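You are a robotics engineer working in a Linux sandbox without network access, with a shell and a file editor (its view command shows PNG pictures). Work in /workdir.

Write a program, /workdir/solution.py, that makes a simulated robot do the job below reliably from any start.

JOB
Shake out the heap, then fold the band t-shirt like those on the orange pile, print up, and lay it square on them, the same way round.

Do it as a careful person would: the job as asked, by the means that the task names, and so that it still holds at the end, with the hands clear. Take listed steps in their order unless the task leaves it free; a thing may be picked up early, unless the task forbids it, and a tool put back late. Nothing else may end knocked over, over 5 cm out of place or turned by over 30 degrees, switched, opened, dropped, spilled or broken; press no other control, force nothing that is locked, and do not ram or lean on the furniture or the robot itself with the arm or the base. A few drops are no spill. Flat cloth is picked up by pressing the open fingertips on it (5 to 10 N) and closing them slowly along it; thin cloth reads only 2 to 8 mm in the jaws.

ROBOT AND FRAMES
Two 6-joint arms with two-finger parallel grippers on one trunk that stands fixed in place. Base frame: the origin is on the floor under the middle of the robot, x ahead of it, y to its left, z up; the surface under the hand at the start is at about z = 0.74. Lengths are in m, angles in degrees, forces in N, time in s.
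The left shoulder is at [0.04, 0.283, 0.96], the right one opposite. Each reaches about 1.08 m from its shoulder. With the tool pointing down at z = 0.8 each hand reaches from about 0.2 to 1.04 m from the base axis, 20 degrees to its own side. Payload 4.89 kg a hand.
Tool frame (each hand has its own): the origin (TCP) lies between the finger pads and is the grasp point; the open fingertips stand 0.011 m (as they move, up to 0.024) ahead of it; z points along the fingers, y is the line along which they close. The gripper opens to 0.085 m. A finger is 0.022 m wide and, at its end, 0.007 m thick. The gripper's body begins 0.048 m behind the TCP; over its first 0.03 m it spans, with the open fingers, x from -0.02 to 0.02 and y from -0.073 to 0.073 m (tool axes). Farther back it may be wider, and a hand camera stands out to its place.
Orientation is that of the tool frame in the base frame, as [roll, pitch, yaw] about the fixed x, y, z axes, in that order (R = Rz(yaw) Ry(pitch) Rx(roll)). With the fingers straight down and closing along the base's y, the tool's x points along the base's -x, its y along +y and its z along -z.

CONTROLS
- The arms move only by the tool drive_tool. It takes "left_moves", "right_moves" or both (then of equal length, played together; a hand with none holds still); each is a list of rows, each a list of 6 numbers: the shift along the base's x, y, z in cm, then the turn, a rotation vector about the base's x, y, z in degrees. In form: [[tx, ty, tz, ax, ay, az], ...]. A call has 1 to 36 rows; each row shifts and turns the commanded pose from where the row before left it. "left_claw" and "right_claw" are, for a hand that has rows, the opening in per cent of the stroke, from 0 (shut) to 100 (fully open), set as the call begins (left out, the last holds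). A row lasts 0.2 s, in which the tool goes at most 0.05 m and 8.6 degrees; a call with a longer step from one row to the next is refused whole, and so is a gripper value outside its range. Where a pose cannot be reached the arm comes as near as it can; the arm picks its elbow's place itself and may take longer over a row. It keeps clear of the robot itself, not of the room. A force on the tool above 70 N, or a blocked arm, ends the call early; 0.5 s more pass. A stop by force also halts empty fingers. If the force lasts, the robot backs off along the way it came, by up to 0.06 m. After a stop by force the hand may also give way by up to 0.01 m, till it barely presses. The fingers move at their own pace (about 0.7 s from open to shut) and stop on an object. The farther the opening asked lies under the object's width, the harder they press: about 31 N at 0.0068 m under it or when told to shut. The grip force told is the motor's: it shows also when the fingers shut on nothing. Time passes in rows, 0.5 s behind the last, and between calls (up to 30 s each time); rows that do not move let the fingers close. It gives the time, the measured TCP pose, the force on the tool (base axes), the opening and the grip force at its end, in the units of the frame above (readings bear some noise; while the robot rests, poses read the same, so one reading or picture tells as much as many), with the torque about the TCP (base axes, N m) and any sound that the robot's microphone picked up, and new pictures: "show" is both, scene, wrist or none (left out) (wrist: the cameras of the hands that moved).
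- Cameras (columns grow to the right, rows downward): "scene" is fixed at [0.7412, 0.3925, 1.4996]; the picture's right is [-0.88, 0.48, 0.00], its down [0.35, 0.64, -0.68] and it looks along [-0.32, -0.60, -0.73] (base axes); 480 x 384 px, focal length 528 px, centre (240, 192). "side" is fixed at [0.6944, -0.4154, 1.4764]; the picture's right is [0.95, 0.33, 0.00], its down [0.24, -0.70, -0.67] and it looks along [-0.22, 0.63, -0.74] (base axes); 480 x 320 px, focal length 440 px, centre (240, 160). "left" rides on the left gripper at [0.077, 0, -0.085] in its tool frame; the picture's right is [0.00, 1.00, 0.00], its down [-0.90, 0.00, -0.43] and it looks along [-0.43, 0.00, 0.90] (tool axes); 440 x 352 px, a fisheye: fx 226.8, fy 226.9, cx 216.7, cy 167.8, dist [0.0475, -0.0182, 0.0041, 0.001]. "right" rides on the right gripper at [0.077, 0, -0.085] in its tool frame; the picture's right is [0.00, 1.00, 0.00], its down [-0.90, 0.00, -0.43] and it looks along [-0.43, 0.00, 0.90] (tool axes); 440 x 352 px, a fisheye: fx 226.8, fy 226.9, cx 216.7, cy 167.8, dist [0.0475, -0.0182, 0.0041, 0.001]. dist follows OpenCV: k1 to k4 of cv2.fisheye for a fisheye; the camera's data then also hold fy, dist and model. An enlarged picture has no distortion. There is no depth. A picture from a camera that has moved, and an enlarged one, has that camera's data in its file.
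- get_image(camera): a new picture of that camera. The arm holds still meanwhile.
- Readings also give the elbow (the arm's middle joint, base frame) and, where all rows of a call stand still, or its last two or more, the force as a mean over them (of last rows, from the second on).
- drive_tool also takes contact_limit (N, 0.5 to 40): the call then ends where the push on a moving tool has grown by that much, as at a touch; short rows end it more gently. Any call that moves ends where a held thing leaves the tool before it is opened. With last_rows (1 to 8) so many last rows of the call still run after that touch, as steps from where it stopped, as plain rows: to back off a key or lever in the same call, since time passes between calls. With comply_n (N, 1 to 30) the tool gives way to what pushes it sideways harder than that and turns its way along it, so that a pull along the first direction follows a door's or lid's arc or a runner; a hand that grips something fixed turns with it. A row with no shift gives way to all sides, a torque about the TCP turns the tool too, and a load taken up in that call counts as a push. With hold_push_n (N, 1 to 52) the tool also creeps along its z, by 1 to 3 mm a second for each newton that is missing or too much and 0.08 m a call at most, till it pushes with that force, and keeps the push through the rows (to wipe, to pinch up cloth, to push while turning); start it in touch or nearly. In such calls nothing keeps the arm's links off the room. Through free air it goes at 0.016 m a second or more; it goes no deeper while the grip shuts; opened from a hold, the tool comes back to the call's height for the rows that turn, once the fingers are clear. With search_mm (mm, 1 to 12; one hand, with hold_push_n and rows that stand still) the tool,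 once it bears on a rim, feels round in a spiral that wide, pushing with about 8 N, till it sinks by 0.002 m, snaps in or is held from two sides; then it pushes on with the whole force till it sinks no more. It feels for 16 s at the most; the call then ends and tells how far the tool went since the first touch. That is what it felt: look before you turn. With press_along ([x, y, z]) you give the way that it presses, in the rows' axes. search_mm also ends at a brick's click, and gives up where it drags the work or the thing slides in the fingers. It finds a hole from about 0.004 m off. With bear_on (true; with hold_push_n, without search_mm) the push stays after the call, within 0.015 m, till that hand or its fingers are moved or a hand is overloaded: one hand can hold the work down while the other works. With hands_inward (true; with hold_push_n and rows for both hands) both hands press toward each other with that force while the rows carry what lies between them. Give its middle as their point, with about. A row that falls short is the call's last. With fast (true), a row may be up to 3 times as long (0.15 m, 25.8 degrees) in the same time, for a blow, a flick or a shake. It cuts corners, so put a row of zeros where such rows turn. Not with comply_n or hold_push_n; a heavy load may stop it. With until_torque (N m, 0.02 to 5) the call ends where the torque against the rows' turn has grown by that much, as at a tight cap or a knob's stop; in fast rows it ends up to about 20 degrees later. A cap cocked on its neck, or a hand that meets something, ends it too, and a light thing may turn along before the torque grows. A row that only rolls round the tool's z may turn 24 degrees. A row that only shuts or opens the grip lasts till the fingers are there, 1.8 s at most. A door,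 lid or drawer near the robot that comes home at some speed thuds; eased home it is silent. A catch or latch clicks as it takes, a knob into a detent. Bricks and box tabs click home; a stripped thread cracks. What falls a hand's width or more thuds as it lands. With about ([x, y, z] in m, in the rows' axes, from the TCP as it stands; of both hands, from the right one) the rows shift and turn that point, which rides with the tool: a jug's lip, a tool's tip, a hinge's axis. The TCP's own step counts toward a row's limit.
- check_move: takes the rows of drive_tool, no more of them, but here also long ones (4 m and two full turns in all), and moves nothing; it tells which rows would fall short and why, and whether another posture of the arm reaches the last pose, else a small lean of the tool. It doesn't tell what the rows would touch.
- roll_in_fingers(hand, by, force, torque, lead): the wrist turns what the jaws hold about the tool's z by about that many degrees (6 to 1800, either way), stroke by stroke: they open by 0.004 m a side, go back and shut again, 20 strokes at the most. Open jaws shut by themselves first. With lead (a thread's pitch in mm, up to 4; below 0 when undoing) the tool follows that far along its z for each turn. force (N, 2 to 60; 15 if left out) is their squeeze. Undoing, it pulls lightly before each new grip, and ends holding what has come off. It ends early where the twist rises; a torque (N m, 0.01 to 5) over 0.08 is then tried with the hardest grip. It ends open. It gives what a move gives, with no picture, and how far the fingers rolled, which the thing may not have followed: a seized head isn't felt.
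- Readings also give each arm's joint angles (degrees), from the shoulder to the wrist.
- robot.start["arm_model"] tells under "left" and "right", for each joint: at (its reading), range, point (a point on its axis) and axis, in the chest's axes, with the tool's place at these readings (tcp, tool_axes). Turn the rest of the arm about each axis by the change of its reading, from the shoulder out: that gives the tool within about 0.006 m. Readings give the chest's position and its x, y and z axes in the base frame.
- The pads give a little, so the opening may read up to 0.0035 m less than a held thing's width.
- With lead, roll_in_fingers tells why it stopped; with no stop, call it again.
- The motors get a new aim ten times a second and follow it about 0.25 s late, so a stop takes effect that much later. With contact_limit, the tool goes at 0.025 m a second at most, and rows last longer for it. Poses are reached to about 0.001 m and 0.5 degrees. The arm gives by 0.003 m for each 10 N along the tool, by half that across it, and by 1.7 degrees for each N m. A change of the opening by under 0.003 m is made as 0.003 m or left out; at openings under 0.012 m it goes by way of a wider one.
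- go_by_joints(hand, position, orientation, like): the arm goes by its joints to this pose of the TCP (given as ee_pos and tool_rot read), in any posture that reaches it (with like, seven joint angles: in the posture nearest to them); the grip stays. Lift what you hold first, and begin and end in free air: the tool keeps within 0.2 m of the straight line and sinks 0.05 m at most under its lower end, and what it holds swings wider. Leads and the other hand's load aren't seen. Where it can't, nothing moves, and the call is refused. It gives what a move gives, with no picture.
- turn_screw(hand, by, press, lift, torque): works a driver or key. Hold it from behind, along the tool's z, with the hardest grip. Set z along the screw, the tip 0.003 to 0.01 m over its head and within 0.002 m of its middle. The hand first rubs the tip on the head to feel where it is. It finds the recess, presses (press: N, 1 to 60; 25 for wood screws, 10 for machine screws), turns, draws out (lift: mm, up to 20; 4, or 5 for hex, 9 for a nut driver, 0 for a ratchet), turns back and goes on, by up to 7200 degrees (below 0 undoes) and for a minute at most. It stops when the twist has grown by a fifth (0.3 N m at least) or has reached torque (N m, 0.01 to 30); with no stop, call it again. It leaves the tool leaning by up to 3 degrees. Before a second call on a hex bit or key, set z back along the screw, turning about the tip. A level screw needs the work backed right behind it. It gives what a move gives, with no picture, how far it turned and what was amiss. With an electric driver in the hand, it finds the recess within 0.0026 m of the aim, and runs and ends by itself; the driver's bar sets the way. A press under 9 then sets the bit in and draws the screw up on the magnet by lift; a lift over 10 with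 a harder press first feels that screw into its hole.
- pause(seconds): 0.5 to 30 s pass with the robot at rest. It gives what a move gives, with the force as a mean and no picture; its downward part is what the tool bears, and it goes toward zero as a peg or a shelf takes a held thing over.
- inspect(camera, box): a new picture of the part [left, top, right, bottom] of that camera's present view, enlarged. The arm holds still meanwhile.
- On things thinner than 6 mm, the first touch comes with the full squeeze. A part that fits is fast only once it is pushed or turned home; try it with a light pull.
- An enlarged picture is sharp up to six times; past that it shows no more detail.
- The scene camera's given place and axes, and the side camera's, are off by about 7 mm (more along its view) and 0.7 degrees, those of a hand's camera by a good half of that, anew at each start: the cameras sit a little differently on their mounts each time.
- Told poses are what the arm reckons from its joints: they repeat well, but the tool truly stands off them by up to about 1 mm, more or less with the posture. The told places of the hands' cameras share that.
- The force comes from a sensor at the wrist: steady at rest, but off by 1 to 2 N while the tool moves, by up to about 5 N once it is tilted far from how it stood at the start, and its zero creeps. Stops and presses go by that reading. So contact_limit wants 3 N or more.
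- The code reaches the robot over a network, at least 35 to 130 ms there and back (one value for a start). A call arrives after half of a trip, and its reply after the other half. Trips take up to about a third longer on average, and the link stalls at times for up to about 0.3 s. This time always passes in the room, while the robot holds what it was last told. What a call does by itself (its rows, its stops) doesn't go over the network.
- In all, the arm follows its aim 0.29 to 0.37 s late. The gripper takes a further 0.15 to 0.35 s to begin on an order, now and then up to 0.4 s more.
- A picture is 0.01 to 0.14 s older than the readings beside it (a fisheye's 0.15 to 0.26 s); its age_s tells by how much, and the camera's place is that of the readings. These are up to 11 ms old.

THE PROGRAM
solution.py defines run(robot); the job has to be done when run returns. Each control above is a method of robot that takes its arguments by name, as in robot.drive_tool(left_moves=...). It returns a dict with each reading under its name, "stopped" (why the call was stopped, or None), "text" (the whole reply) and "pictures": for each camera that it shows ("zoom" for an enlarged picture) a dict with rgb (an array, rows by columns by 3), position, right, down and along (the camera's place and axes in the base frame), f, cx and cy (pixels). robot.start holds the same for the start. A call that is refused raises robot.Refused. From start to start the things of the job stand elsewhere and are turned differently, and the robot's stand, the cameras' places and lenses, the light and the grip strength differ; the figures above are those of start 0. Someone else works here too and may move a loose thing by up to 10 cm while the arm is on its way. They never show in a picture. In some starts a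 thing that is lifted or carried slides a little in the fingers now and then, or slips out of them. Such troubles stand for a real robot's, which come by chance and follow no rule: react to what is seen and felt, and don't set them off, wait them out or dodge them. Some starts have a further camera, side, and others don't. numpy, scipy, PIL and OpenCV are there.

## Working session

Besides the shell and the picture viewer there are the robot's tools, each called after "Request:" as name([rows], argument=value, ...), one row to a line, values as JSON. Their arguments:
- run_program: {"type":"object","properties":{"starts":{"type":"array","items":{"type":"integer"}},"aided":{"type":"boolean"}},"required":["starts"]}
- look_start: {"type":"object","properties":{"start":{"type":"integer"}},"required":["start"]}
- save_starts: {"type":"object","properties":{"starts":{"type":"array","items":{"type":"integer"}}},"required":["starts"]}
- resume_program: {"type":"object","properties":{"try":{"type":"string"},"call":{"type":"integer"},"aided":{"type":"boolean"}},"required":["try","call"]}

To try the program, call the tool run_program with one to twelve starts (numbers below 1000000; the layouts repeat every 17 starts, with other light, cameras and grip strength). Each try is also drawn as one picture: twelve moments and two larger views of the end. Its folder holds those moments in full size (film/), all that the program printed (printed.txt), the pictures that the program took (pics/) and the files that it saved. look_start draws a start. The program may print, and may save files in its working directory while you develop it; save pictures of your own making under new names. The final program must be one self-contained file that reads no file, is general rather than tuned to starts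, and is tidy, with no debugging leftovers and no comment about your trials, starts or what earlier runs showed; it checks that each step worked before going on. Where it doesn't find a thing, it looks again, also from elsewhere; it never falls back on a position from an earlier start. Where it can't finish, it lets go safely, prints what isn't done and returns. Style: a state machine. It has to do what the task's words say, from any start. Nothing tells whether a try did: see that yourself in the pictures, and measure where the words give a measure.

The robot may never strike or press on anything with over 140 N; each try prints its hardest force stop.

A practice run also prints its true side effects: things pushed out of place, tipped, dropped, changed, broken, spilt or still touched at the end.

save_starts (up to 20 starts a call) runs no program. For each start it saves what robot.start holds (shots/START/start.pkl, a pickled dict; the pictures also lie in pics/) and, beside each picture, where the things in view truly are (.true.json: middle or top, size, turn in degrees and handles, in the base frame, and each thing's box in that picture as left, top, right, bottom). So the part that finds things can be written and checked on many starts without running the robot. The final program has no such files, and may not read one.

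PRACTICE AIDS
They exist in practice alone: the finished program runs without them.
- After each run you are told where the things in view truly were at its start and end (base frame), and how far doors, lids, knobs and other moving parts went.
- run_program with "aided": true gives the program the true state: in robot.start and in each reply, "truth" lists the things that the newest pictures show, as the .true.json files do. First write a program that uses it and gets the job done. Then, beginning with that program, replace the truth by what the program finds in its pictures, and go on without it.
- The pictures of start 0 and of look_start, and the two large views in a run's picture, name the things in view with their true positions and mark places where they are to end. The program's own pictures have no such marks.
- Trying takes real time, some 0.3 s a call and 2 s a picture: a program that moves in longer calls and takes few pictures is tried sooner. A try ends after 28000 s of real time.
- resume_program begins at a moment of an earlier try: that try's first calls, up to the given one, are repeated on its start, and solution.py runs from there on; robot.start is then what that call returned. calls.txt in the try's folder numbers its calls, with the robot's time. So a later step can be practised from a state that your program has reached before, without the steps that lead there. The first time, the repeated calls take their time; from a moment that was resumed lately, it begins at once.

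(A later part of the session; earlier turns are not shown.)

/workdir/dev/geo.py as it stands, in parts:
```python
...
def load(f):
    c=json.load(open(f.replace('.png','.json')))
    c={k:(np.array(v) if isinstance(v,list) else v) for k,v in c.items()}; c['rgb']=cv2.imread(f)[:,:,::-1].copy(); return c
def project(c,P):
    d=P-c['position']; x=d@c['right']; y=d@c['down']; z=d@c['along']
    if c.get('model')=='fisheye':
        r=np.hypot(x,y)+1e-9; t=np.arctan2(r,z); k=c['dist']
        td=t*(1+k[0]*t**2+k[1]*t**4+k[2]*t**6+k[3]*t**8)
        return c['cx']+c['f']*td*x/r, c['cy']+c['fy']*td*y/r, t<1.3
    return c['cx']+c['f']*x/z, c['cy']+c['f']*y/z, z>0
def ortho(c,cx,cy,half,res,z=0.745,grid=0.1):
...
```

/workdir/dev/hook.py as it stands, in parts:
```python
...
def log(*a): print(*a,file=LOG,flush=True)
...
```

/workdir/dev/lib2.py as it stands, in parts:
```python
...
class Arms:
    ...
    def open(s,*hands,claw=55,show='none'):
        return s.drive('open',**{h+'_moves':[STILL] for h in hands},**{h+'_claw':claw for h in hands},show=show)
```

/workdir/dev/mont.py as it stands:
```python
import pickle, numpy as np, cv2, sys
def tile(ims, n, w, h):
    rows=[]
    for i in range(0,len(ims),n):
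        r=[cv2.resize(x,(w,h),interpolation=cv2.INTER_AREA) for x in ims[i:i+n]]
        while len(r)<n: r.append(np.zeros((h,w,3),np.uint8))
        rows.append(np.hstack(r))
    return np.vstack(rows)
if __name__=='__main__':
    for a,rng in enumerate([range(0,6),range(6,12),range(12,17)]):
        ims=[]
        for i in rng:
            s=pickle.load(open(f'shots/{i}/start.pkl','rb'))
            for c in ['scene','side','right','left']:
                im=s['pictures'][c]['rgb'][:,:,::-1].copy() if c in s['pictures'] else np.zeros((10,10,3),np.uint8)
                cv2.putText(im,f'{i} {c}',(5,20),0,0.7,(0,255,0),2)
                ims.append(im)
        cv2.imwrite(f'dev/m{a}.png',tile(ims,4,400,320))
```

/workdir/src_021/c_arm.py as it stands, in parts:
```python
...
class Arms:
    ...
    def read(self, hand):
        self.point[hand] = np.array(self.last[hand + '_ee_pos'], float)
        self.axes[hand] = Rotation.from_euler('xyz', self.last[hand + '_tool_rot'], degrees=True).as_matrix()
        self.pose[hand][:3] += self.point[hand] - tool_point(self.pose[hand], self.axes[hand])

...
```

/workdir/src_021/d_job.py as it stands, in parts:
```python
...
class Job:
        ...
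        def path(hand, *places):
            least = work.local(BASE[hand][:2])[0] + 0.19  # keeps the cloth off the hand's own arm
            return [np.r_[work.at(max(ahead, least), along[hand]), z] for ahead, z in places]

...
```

View /tmp/a1.png

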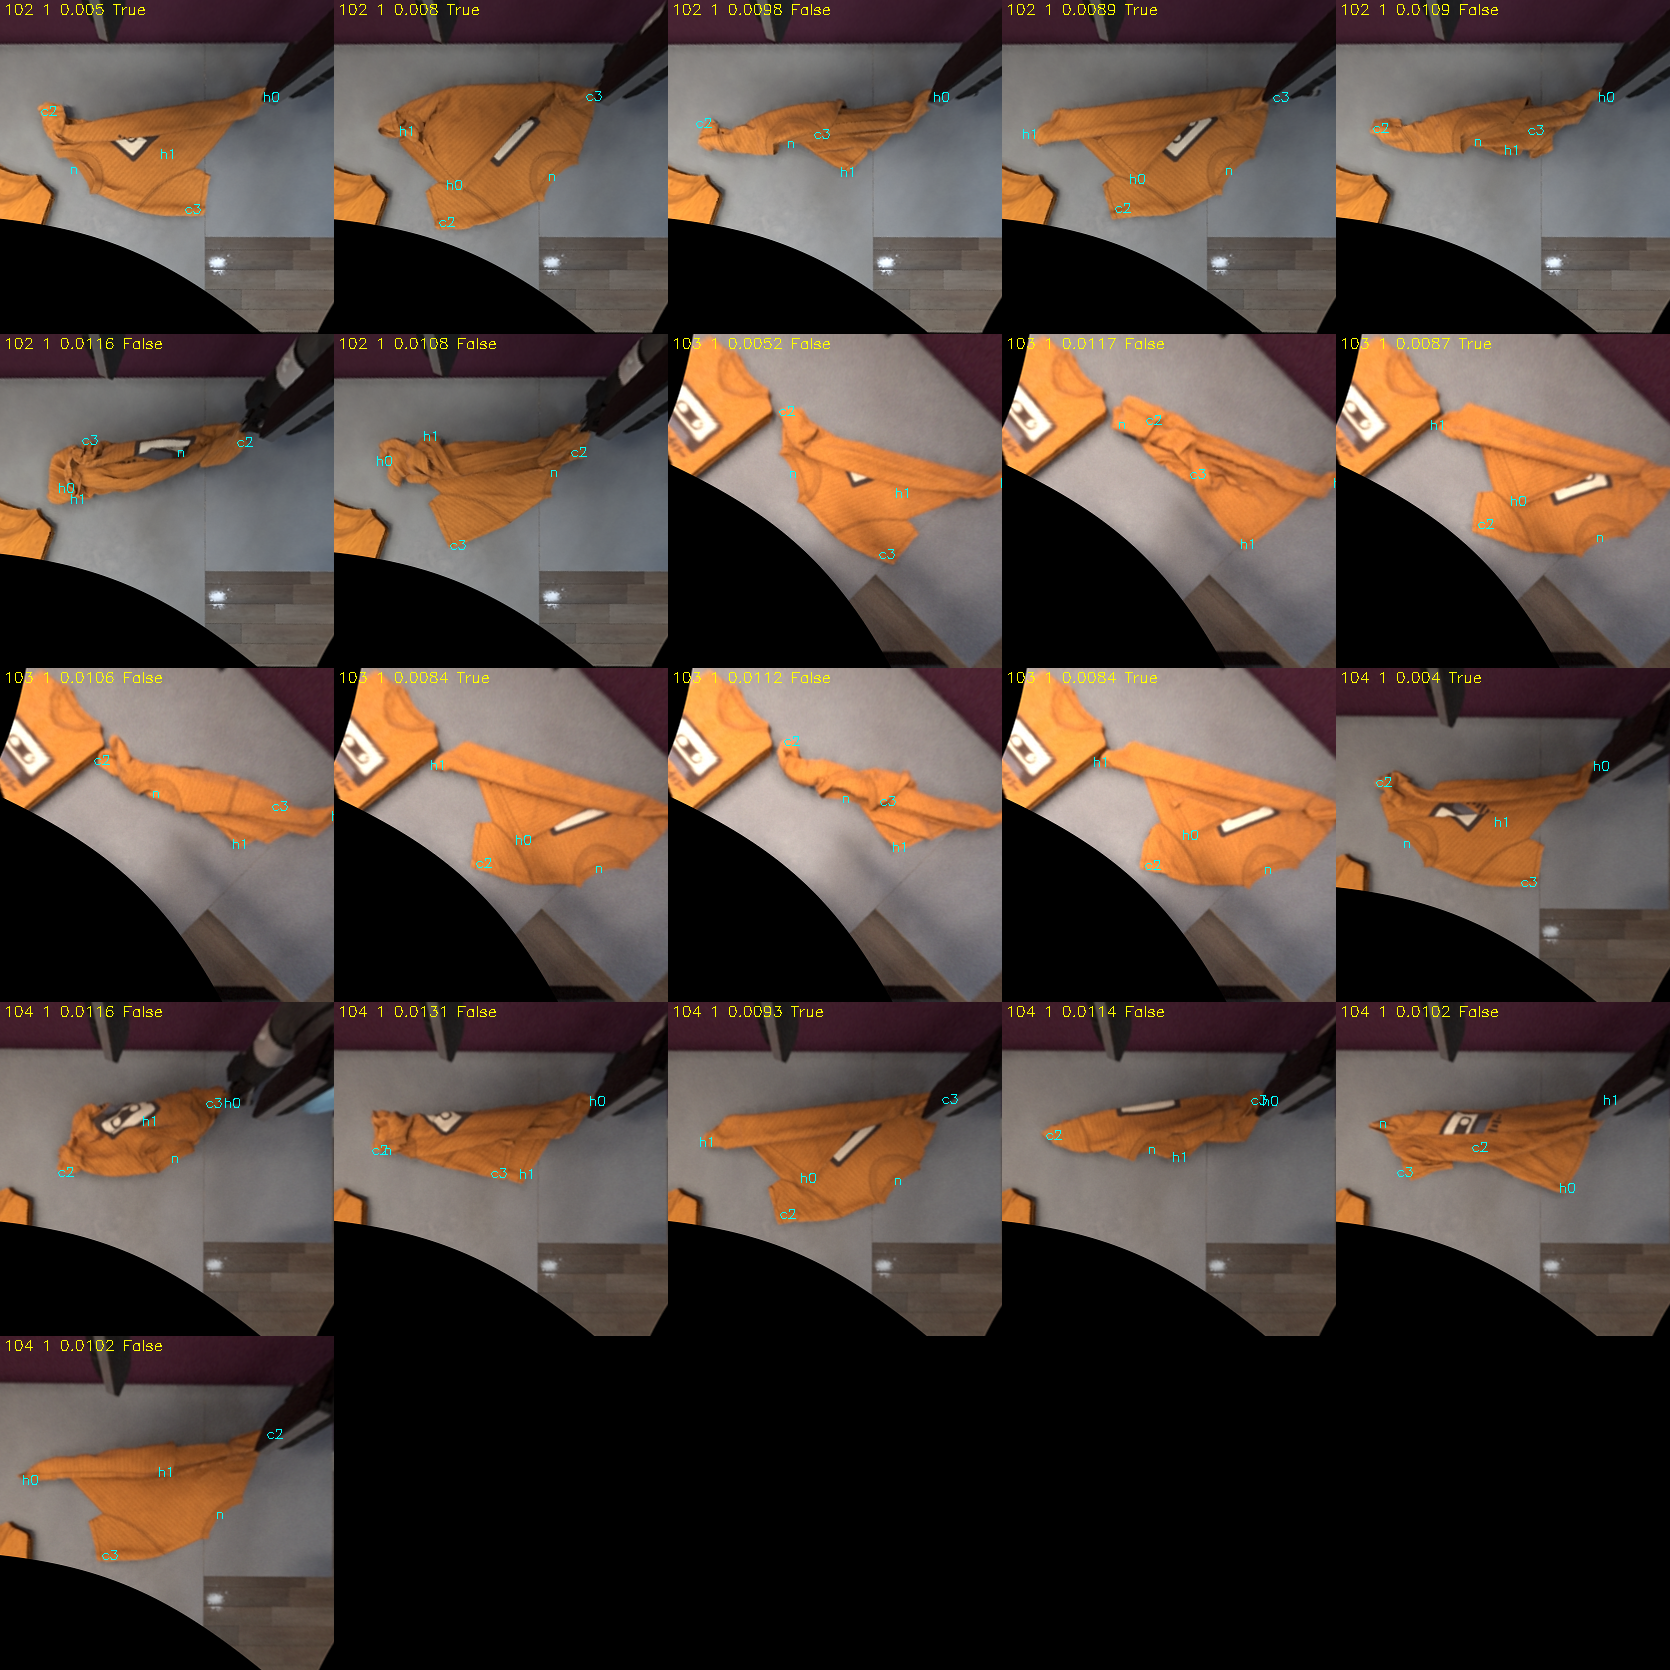

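View /tmp/a2.png

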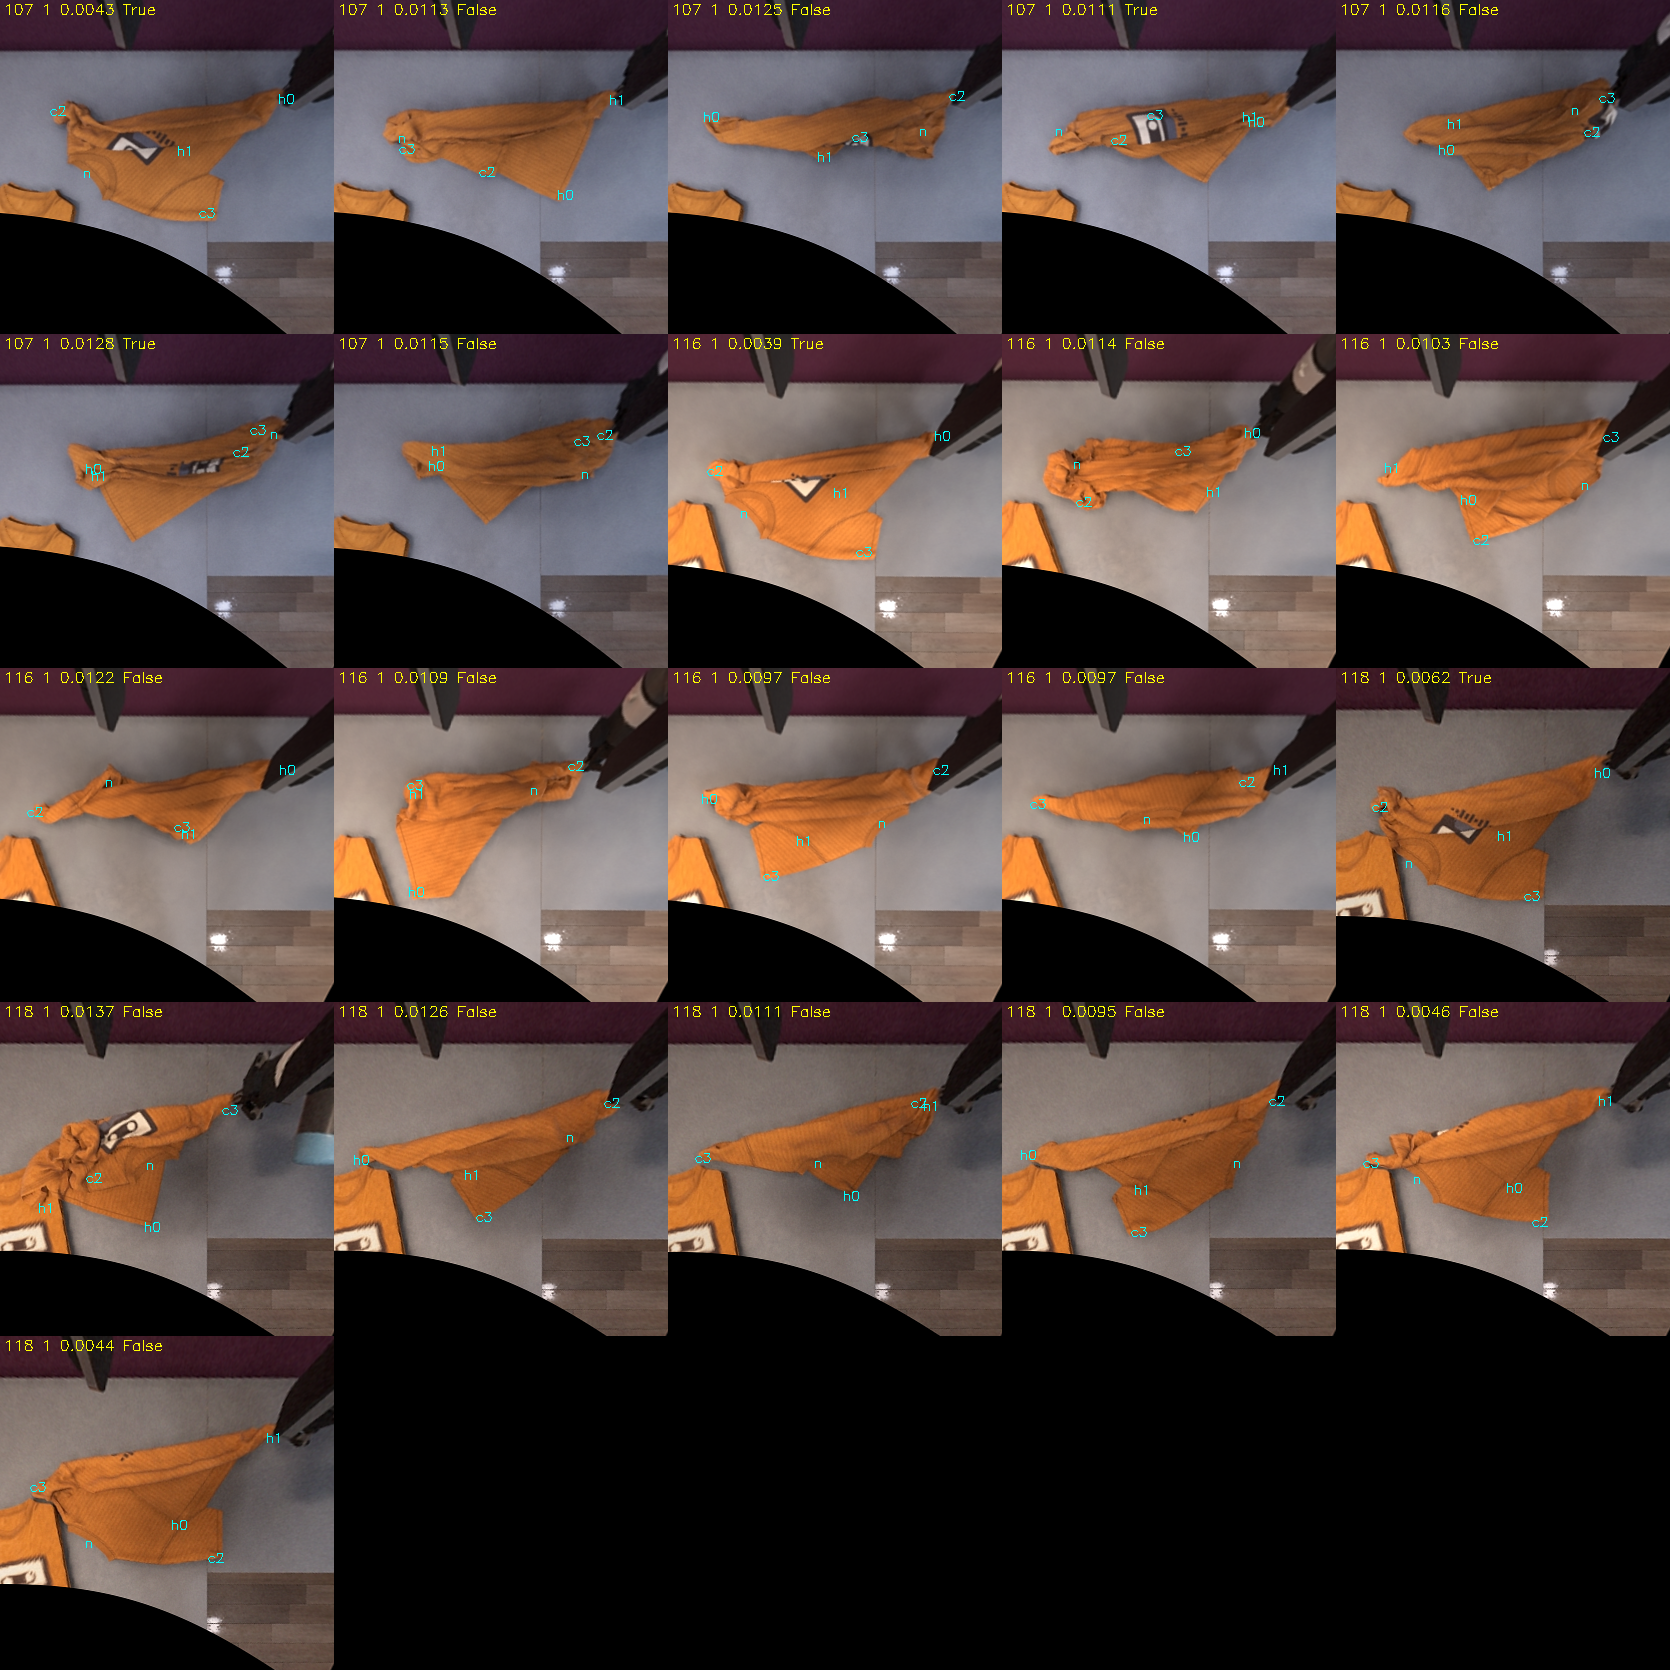

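View /tmp/a3.png

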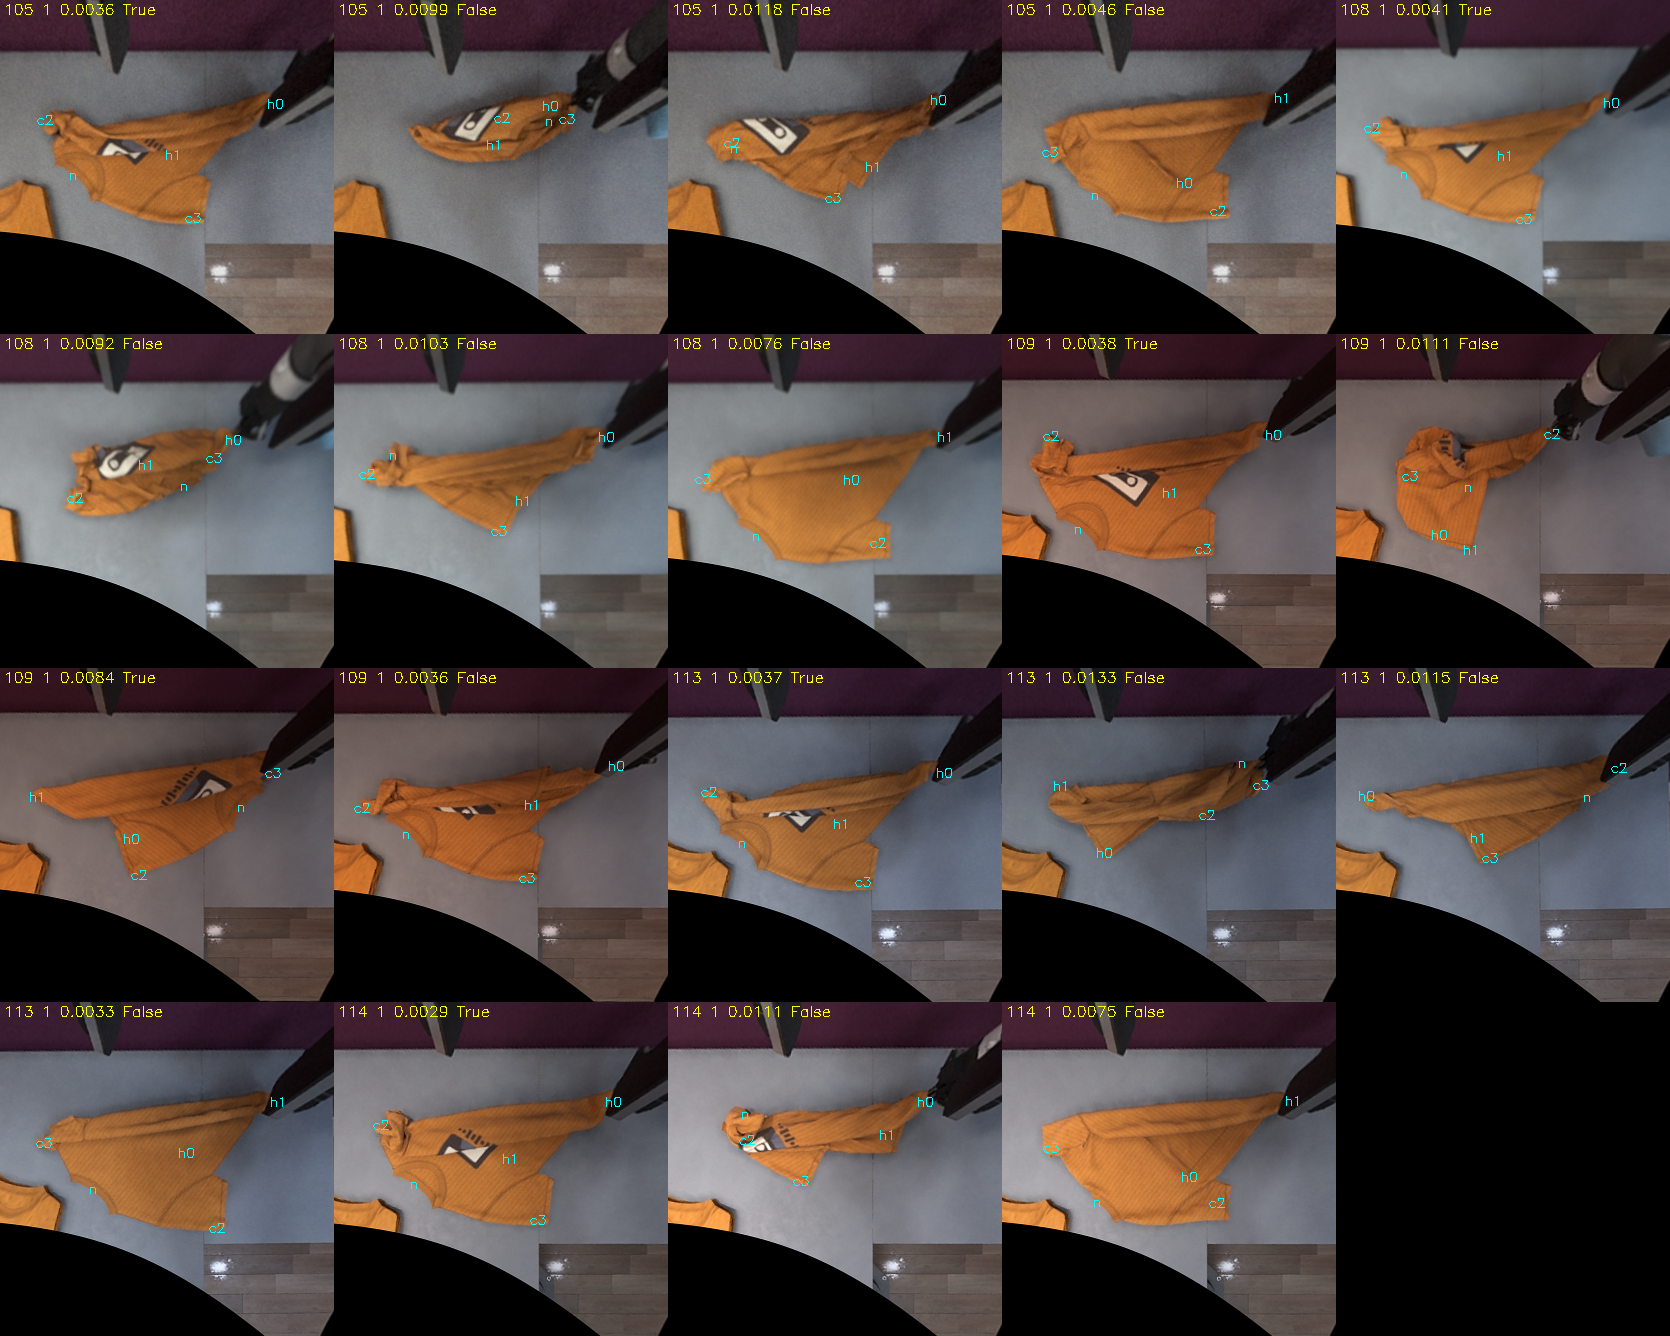

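```bash
cd /workdir; cat dev/z2.py; cat > dev/pp.py <<'E'
import sys,re,glob,ast,numpy as np,cv2
sys.path.insert(0,'/workdir/dev')
from geo import load,ortho
from mont import tile
ims=[]
for a in sys.argv[2:]:
    d='/workdir/runs/%s_start%s'%tuple(a.split('_')); L=open(d+'/log.txt').read().split('\n')
    fs=sorted(glob.glob(d+'/pics/*_left.png')); cams=[load(f) for f in fs]
    for i,l in enumerate(L):
        if re.match(r'\[\d+\] fold_length/pinch_end/pinch n',l) and L[i-1].startswith('[') and 'pinch_end n' in L[i-1]:
            p=np.array(ast.literal_eval(re.search(r'\| l (\[.*?\])',l)[1])); c=min(cams,key=lambda c:abs(np.linalg.norm(c['position']-p)-0.1147)+abs(c['position'][2]-p[2]-0.085)*0.1+np.linalg.norm(c['position']-p))
            im=ortho(c,p[0],p[1],0.09,0.00075,z=0.748,grid=0)
            ax=np.array(c['right'][:2]); ax/=np.linalg.norm(ax); n=np.array([-ax[1],ax[0]])
            for s in (1,-1):
                q=[p[:2]+s*0.0235*ax+t*0.011*n for t in (1,-1)]; q=[(int((p[1]+0.09-v[1])/0.00075),int((p[0]+0.09-v[0])/0.00075)) for v in q]; cv2.line(im,q[0],q[1],(0,255,0),2)
            cl=next(x for x in L[i:] if 'claws' in x); m=re.search(r'\| l .*? op (\S+) ff (\S+)',cl)
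            cv2.putText(im,f'{a} {float(m[1])*1000:.1f} {m[2]}',(3,14),0,0.5,(0,255,255),1); ims.append(im)
cv2.imwrite(sys.argv[1],tile(ims,6,240,240))
E
python dev/pp.py /tmp/a.png 021_105 021_108 021_113 021_118 021_104 021_109 021_114 021_115 021_116 020_21 020_26 020_67 020_16 020_17 020_24 020_33 020_50 019_17 019_20 019_22 019_27
```

```text
import sys,cv2,numpy as np,glob,re
from geo import *
from mont import tile
# z2.py out ncols run idx half res starts : strip zoom (idx) and pack zoom (idx+1), with the planned strip axis drawn
out=sys.argv[1]; n=int(sys.argv[2]); run=sys.argv[3]; ims=[]
for k in map(int,sys.argv[4:]):
    t=open(f'runs/{run}_start{k}/log.txt').read(); fs=sorted(glob.glob(f'runs/{run}_start{k}/pics/*_zoom.png'))
    m=re.search(r'shift (?:left|right) ([\d.]+) strip \[ *([-\d.]+) +([-\d.]+) *\] ([-\d.]+)',t)
    if not m: continue
    sh,x,y,a=map(float,m.groups()); d=np.array([np.cos(np.radians(a)),np.sin(np.radians(a))]); l=np.array([-d[1],d[0]]); o=np.array([x,y]); res=0.0016
    j=t[:m.start()].count('dbg inspect')-1; row=[]
    for f,s0,s1,sft,z in ((fs[j],0.03,-0.72,0,0.75),(fs[j+1],-0.3,-0.73,sh,0.757)):
        c=load(f); S,A=np.meshgrid(np.arange(s0,s1,-res),np.arange(-0.18,0.18,res)); P=o+(S+sft)[...,None]*d+A[...,None]*l
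        u,v,ok=project(c,np.dstack([P,np.full(S.shape,z)])); im=cv2.remap(c['rgb'],u.astype('f'),v.astype('f'),cv2.INTER_CUBIC)[...,::-1].copy()
        for b in (-0.135,0,0.135):
            for s in np.arange(0,-0.7,-0.3445/4): cv2.circle(im,(int((s0-s)/res),int((b+0.18)/res)),1,(0,255,0),-1)
        row.append(im)
    im=np.hstack(row); cv2.putText(im,f'{k}',(3,14),0,0.5,(0,255,255),1); ims.append(im)
cv2.imwrite(out,tile(ims,n,ims[0].shape[1],ims[0].shape[0]))
```

View /tmp/a.png

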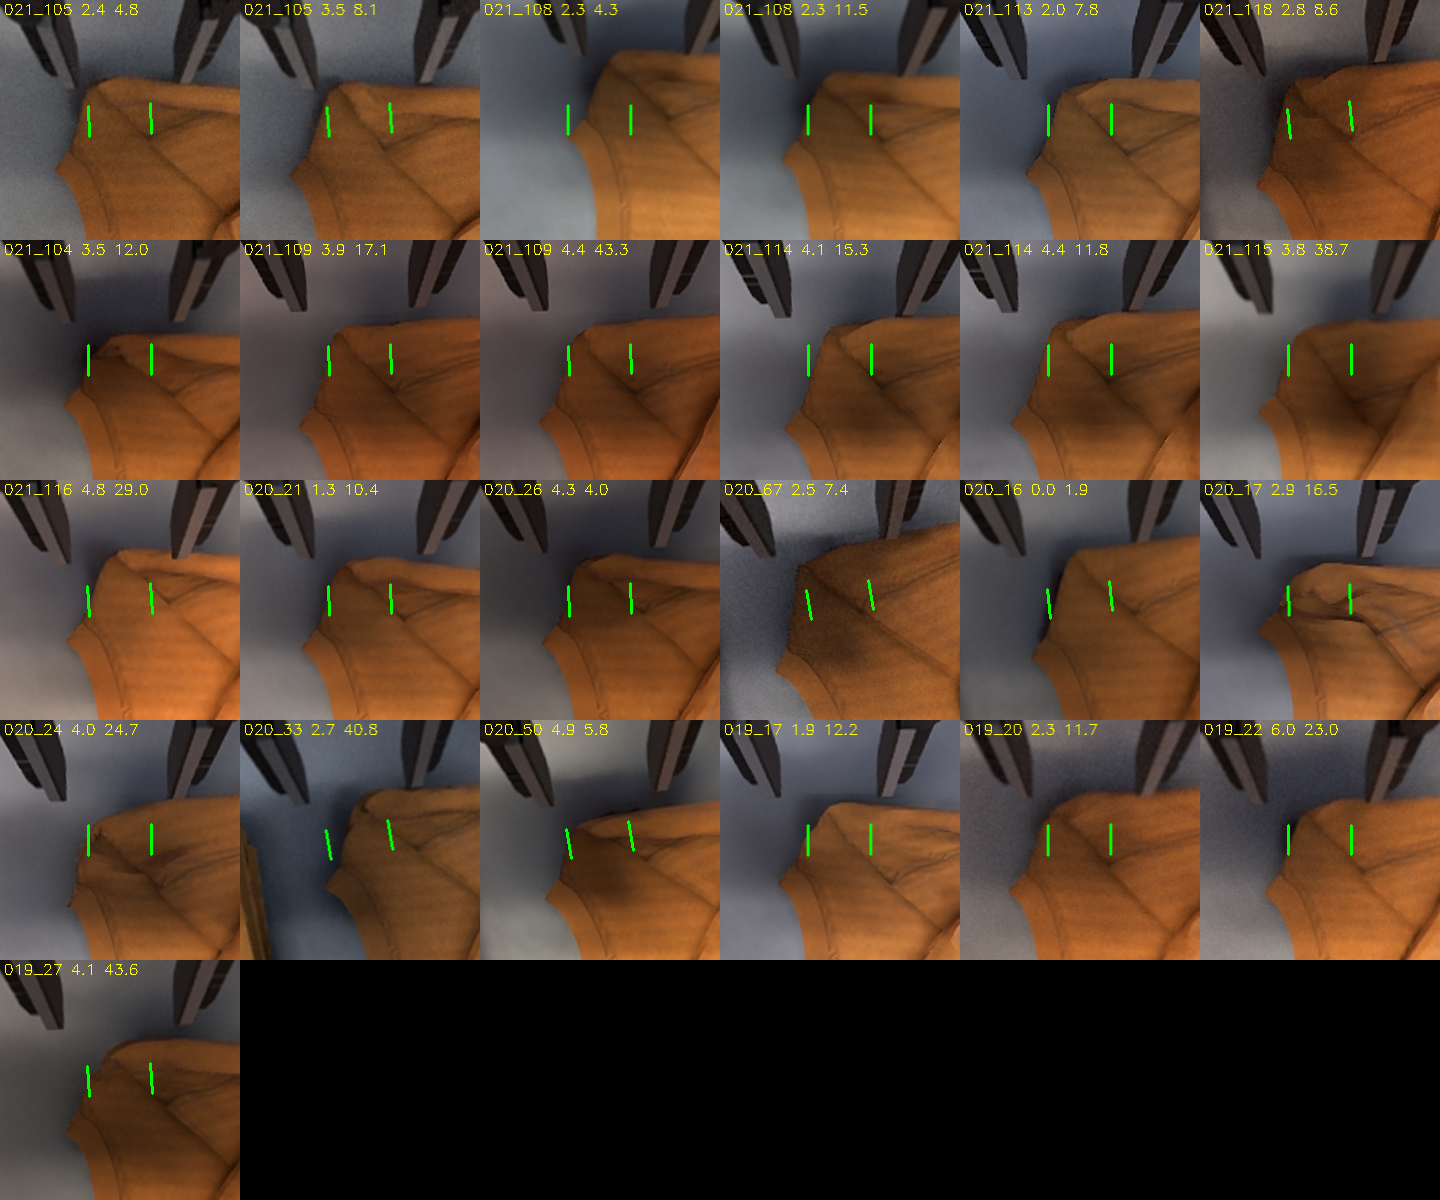

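```bash
cd /workdir; cat > dev/z4.py <<'E'
import sys,cv2,numpy as np,glob,re
sys.path.insert(0,'/workdir/dev')
from geo import *
from mont import tile
out=sys.argv[1]; n=int(sys.argv[2]); run=sys.argv[3]; ims=[]
for k in map(int,sys.argv[4:]):
    t=open(f'runs/{run}_start{k}/log.txt').read(); fs=sorted(glob.glob(f'runs/{run}_start{k}/pics/*_zoom.png'))
    for m in re.finditer(r'shift (?:left|right) ([\d.]+) strip \[ *([-\d.]+) +([-\d.]+) *\] ([-\d.]+)',t):
        sh,x,y,a=map(float,m.groups()); d=np.array([np.cos(np.radians(a)),np.sin(np.radians(a))]); l=np.array([-d[1],d[0]]); o=np.array([x,y]); res=0.0016
        j=t[:m.start()].count('dbg inspect')-1; row=[]
        for f,s0,s1,sft,z in ((fs[j],0.03,-0.72,0,0.75),(fs[j+1],-0.3,-0.78,sh,0.757)):
            c=load(f); S,A=np.meshgrid(np.arange(s0,s1,-res),np.arange(-0.18,0.18,res)); P=o+(S+sft)[...,None]*d+A[...,None]*l
            u,v,ok=project(c,np.dstack([P,np.full(S.shape,z)])); im=cv2.remap(c['rgb'],u.astype('f'),v.astype('f'),cv2.INTER_CUBIC)[...,::-1].copy()
            for b in (-0.135,0,0.135):
                for s in np.arange(0,-0.7,-0.3445/4): cv2.circle(im,(int((s0-s)/res),int((b+0.18)/res)),1,(0,255,0),-1)
            row.append(im)
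        im=np.hstack(row); cv2.putText(im,f'{k} shift {sh}',(3,14),0,0.5,(0,255,255),1); ims.append(im)
cv2.imwrite(out,tile(ims,n,ims[0].shape[1],ims[0].shape[0]))
E
python dev/z4.py /tmp/a.png 2 021 104 105 108 109 113 114 115 116 118; python dev/z.py /tmp/b.png 4 021 laid 0.23 0.001 108 109 113 114 115; python dev/f2.py 021 108 109 113 114 115
```

```text
108 pile est(  10,  -7) 0.0 lower(   3,   2) -3 pack -12.5 ['0.348', '0.285'] | over [0.019 0.014] label [-0.032  0.026] 11.3
      before crease L( 277, 122) R( 207,-140) open L( 561,  65) R( 537,-199) neck( 580, -66) hem( 539, -30)( 492,-115) turn -11 top 0.8
      after  crease L(-189, 121) R(-156,-135) open L( 116, 146) R( 146,-118) neck( 162,  17) hem( 138,  45)( 113, -50) turn 4 top 0.829
109 pile est(   5,   0) 0.1 lower(  14,   3) -2 pack -3.6 ['0.359', '0.285'] | over [0.018 0.014] label [-0.013 -0.012] 1.3
      before crease L( 273, 111) R( 259,-164) open L( 611,  82) R( 593,-171) neck( 606, -55) hem( 540, -10)( 530, -84) turn -3 top 0.787
      after  crease L(-188, 127) R(-174,-139) open L( 138, 122) R( 149,-133) neck( 152, -21) hem(  96,   6)( 100, -72) turn 0 top 0.82
113 pile est(   0, -10) 1.3 lower(   8,   5) 0 pack -6.7 ['0.315', '0.28'] | over [0.028 0.022] label [ 0.009 -0.019] -8.9
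      before crease L( 254, 140) R( 233,-103) open L( 505, 107) R( 530,-149) neck( 486, -29) hem( 494,  14)( 477, -34) turn -8 top 0.807
      after  crease L(-189, 110) R(-198,-126) open L( 168,  97) R( 177,-128) neck( 170, -50) hem(  75,  19)(  73, -30) turn -1 top 0.823
114 pile est(   6,  -1) -1.0 lower(  14,   5) -2 pack -10.0 ['0.342', '0.279'] | over [0.015 0.01 ] label [-0.016 -0.003] 5.3
      before crease L( 271, 151) R( 226,-107) open L( 585, 100) R( 560,-147) neck( 574, -10) hem( 544,  19)( 520, -36) turn -8 top 0.79
      after  crease L(-187, 119) R(-167,-131) open L( 130, 127) R( 146,-134) neck( 150,   5) hem( 121,  31)( 110, -25) turn 0 top 0.817
115 pile est(   8,   8) -1.8 lower(  14,  -7) -2 pack -359.9 ['0.356', '0.272'] | over [0.021 0.004] label [-0.008 -0.009] 7.8
      before crease L( 239, 139) R( 252,-125) open L( 568, 138) R( 591, -95) neck( 585,  10) hem( 510,  44)( 484,  19) turn 2 top 0.783
      after  crease L(-188, 129) R(-157,-121) open L( 133, 139) R( 169,-100) neck( 162,   1) hem( 106,  39)(  80,  10) turn 3 top 0.821
```

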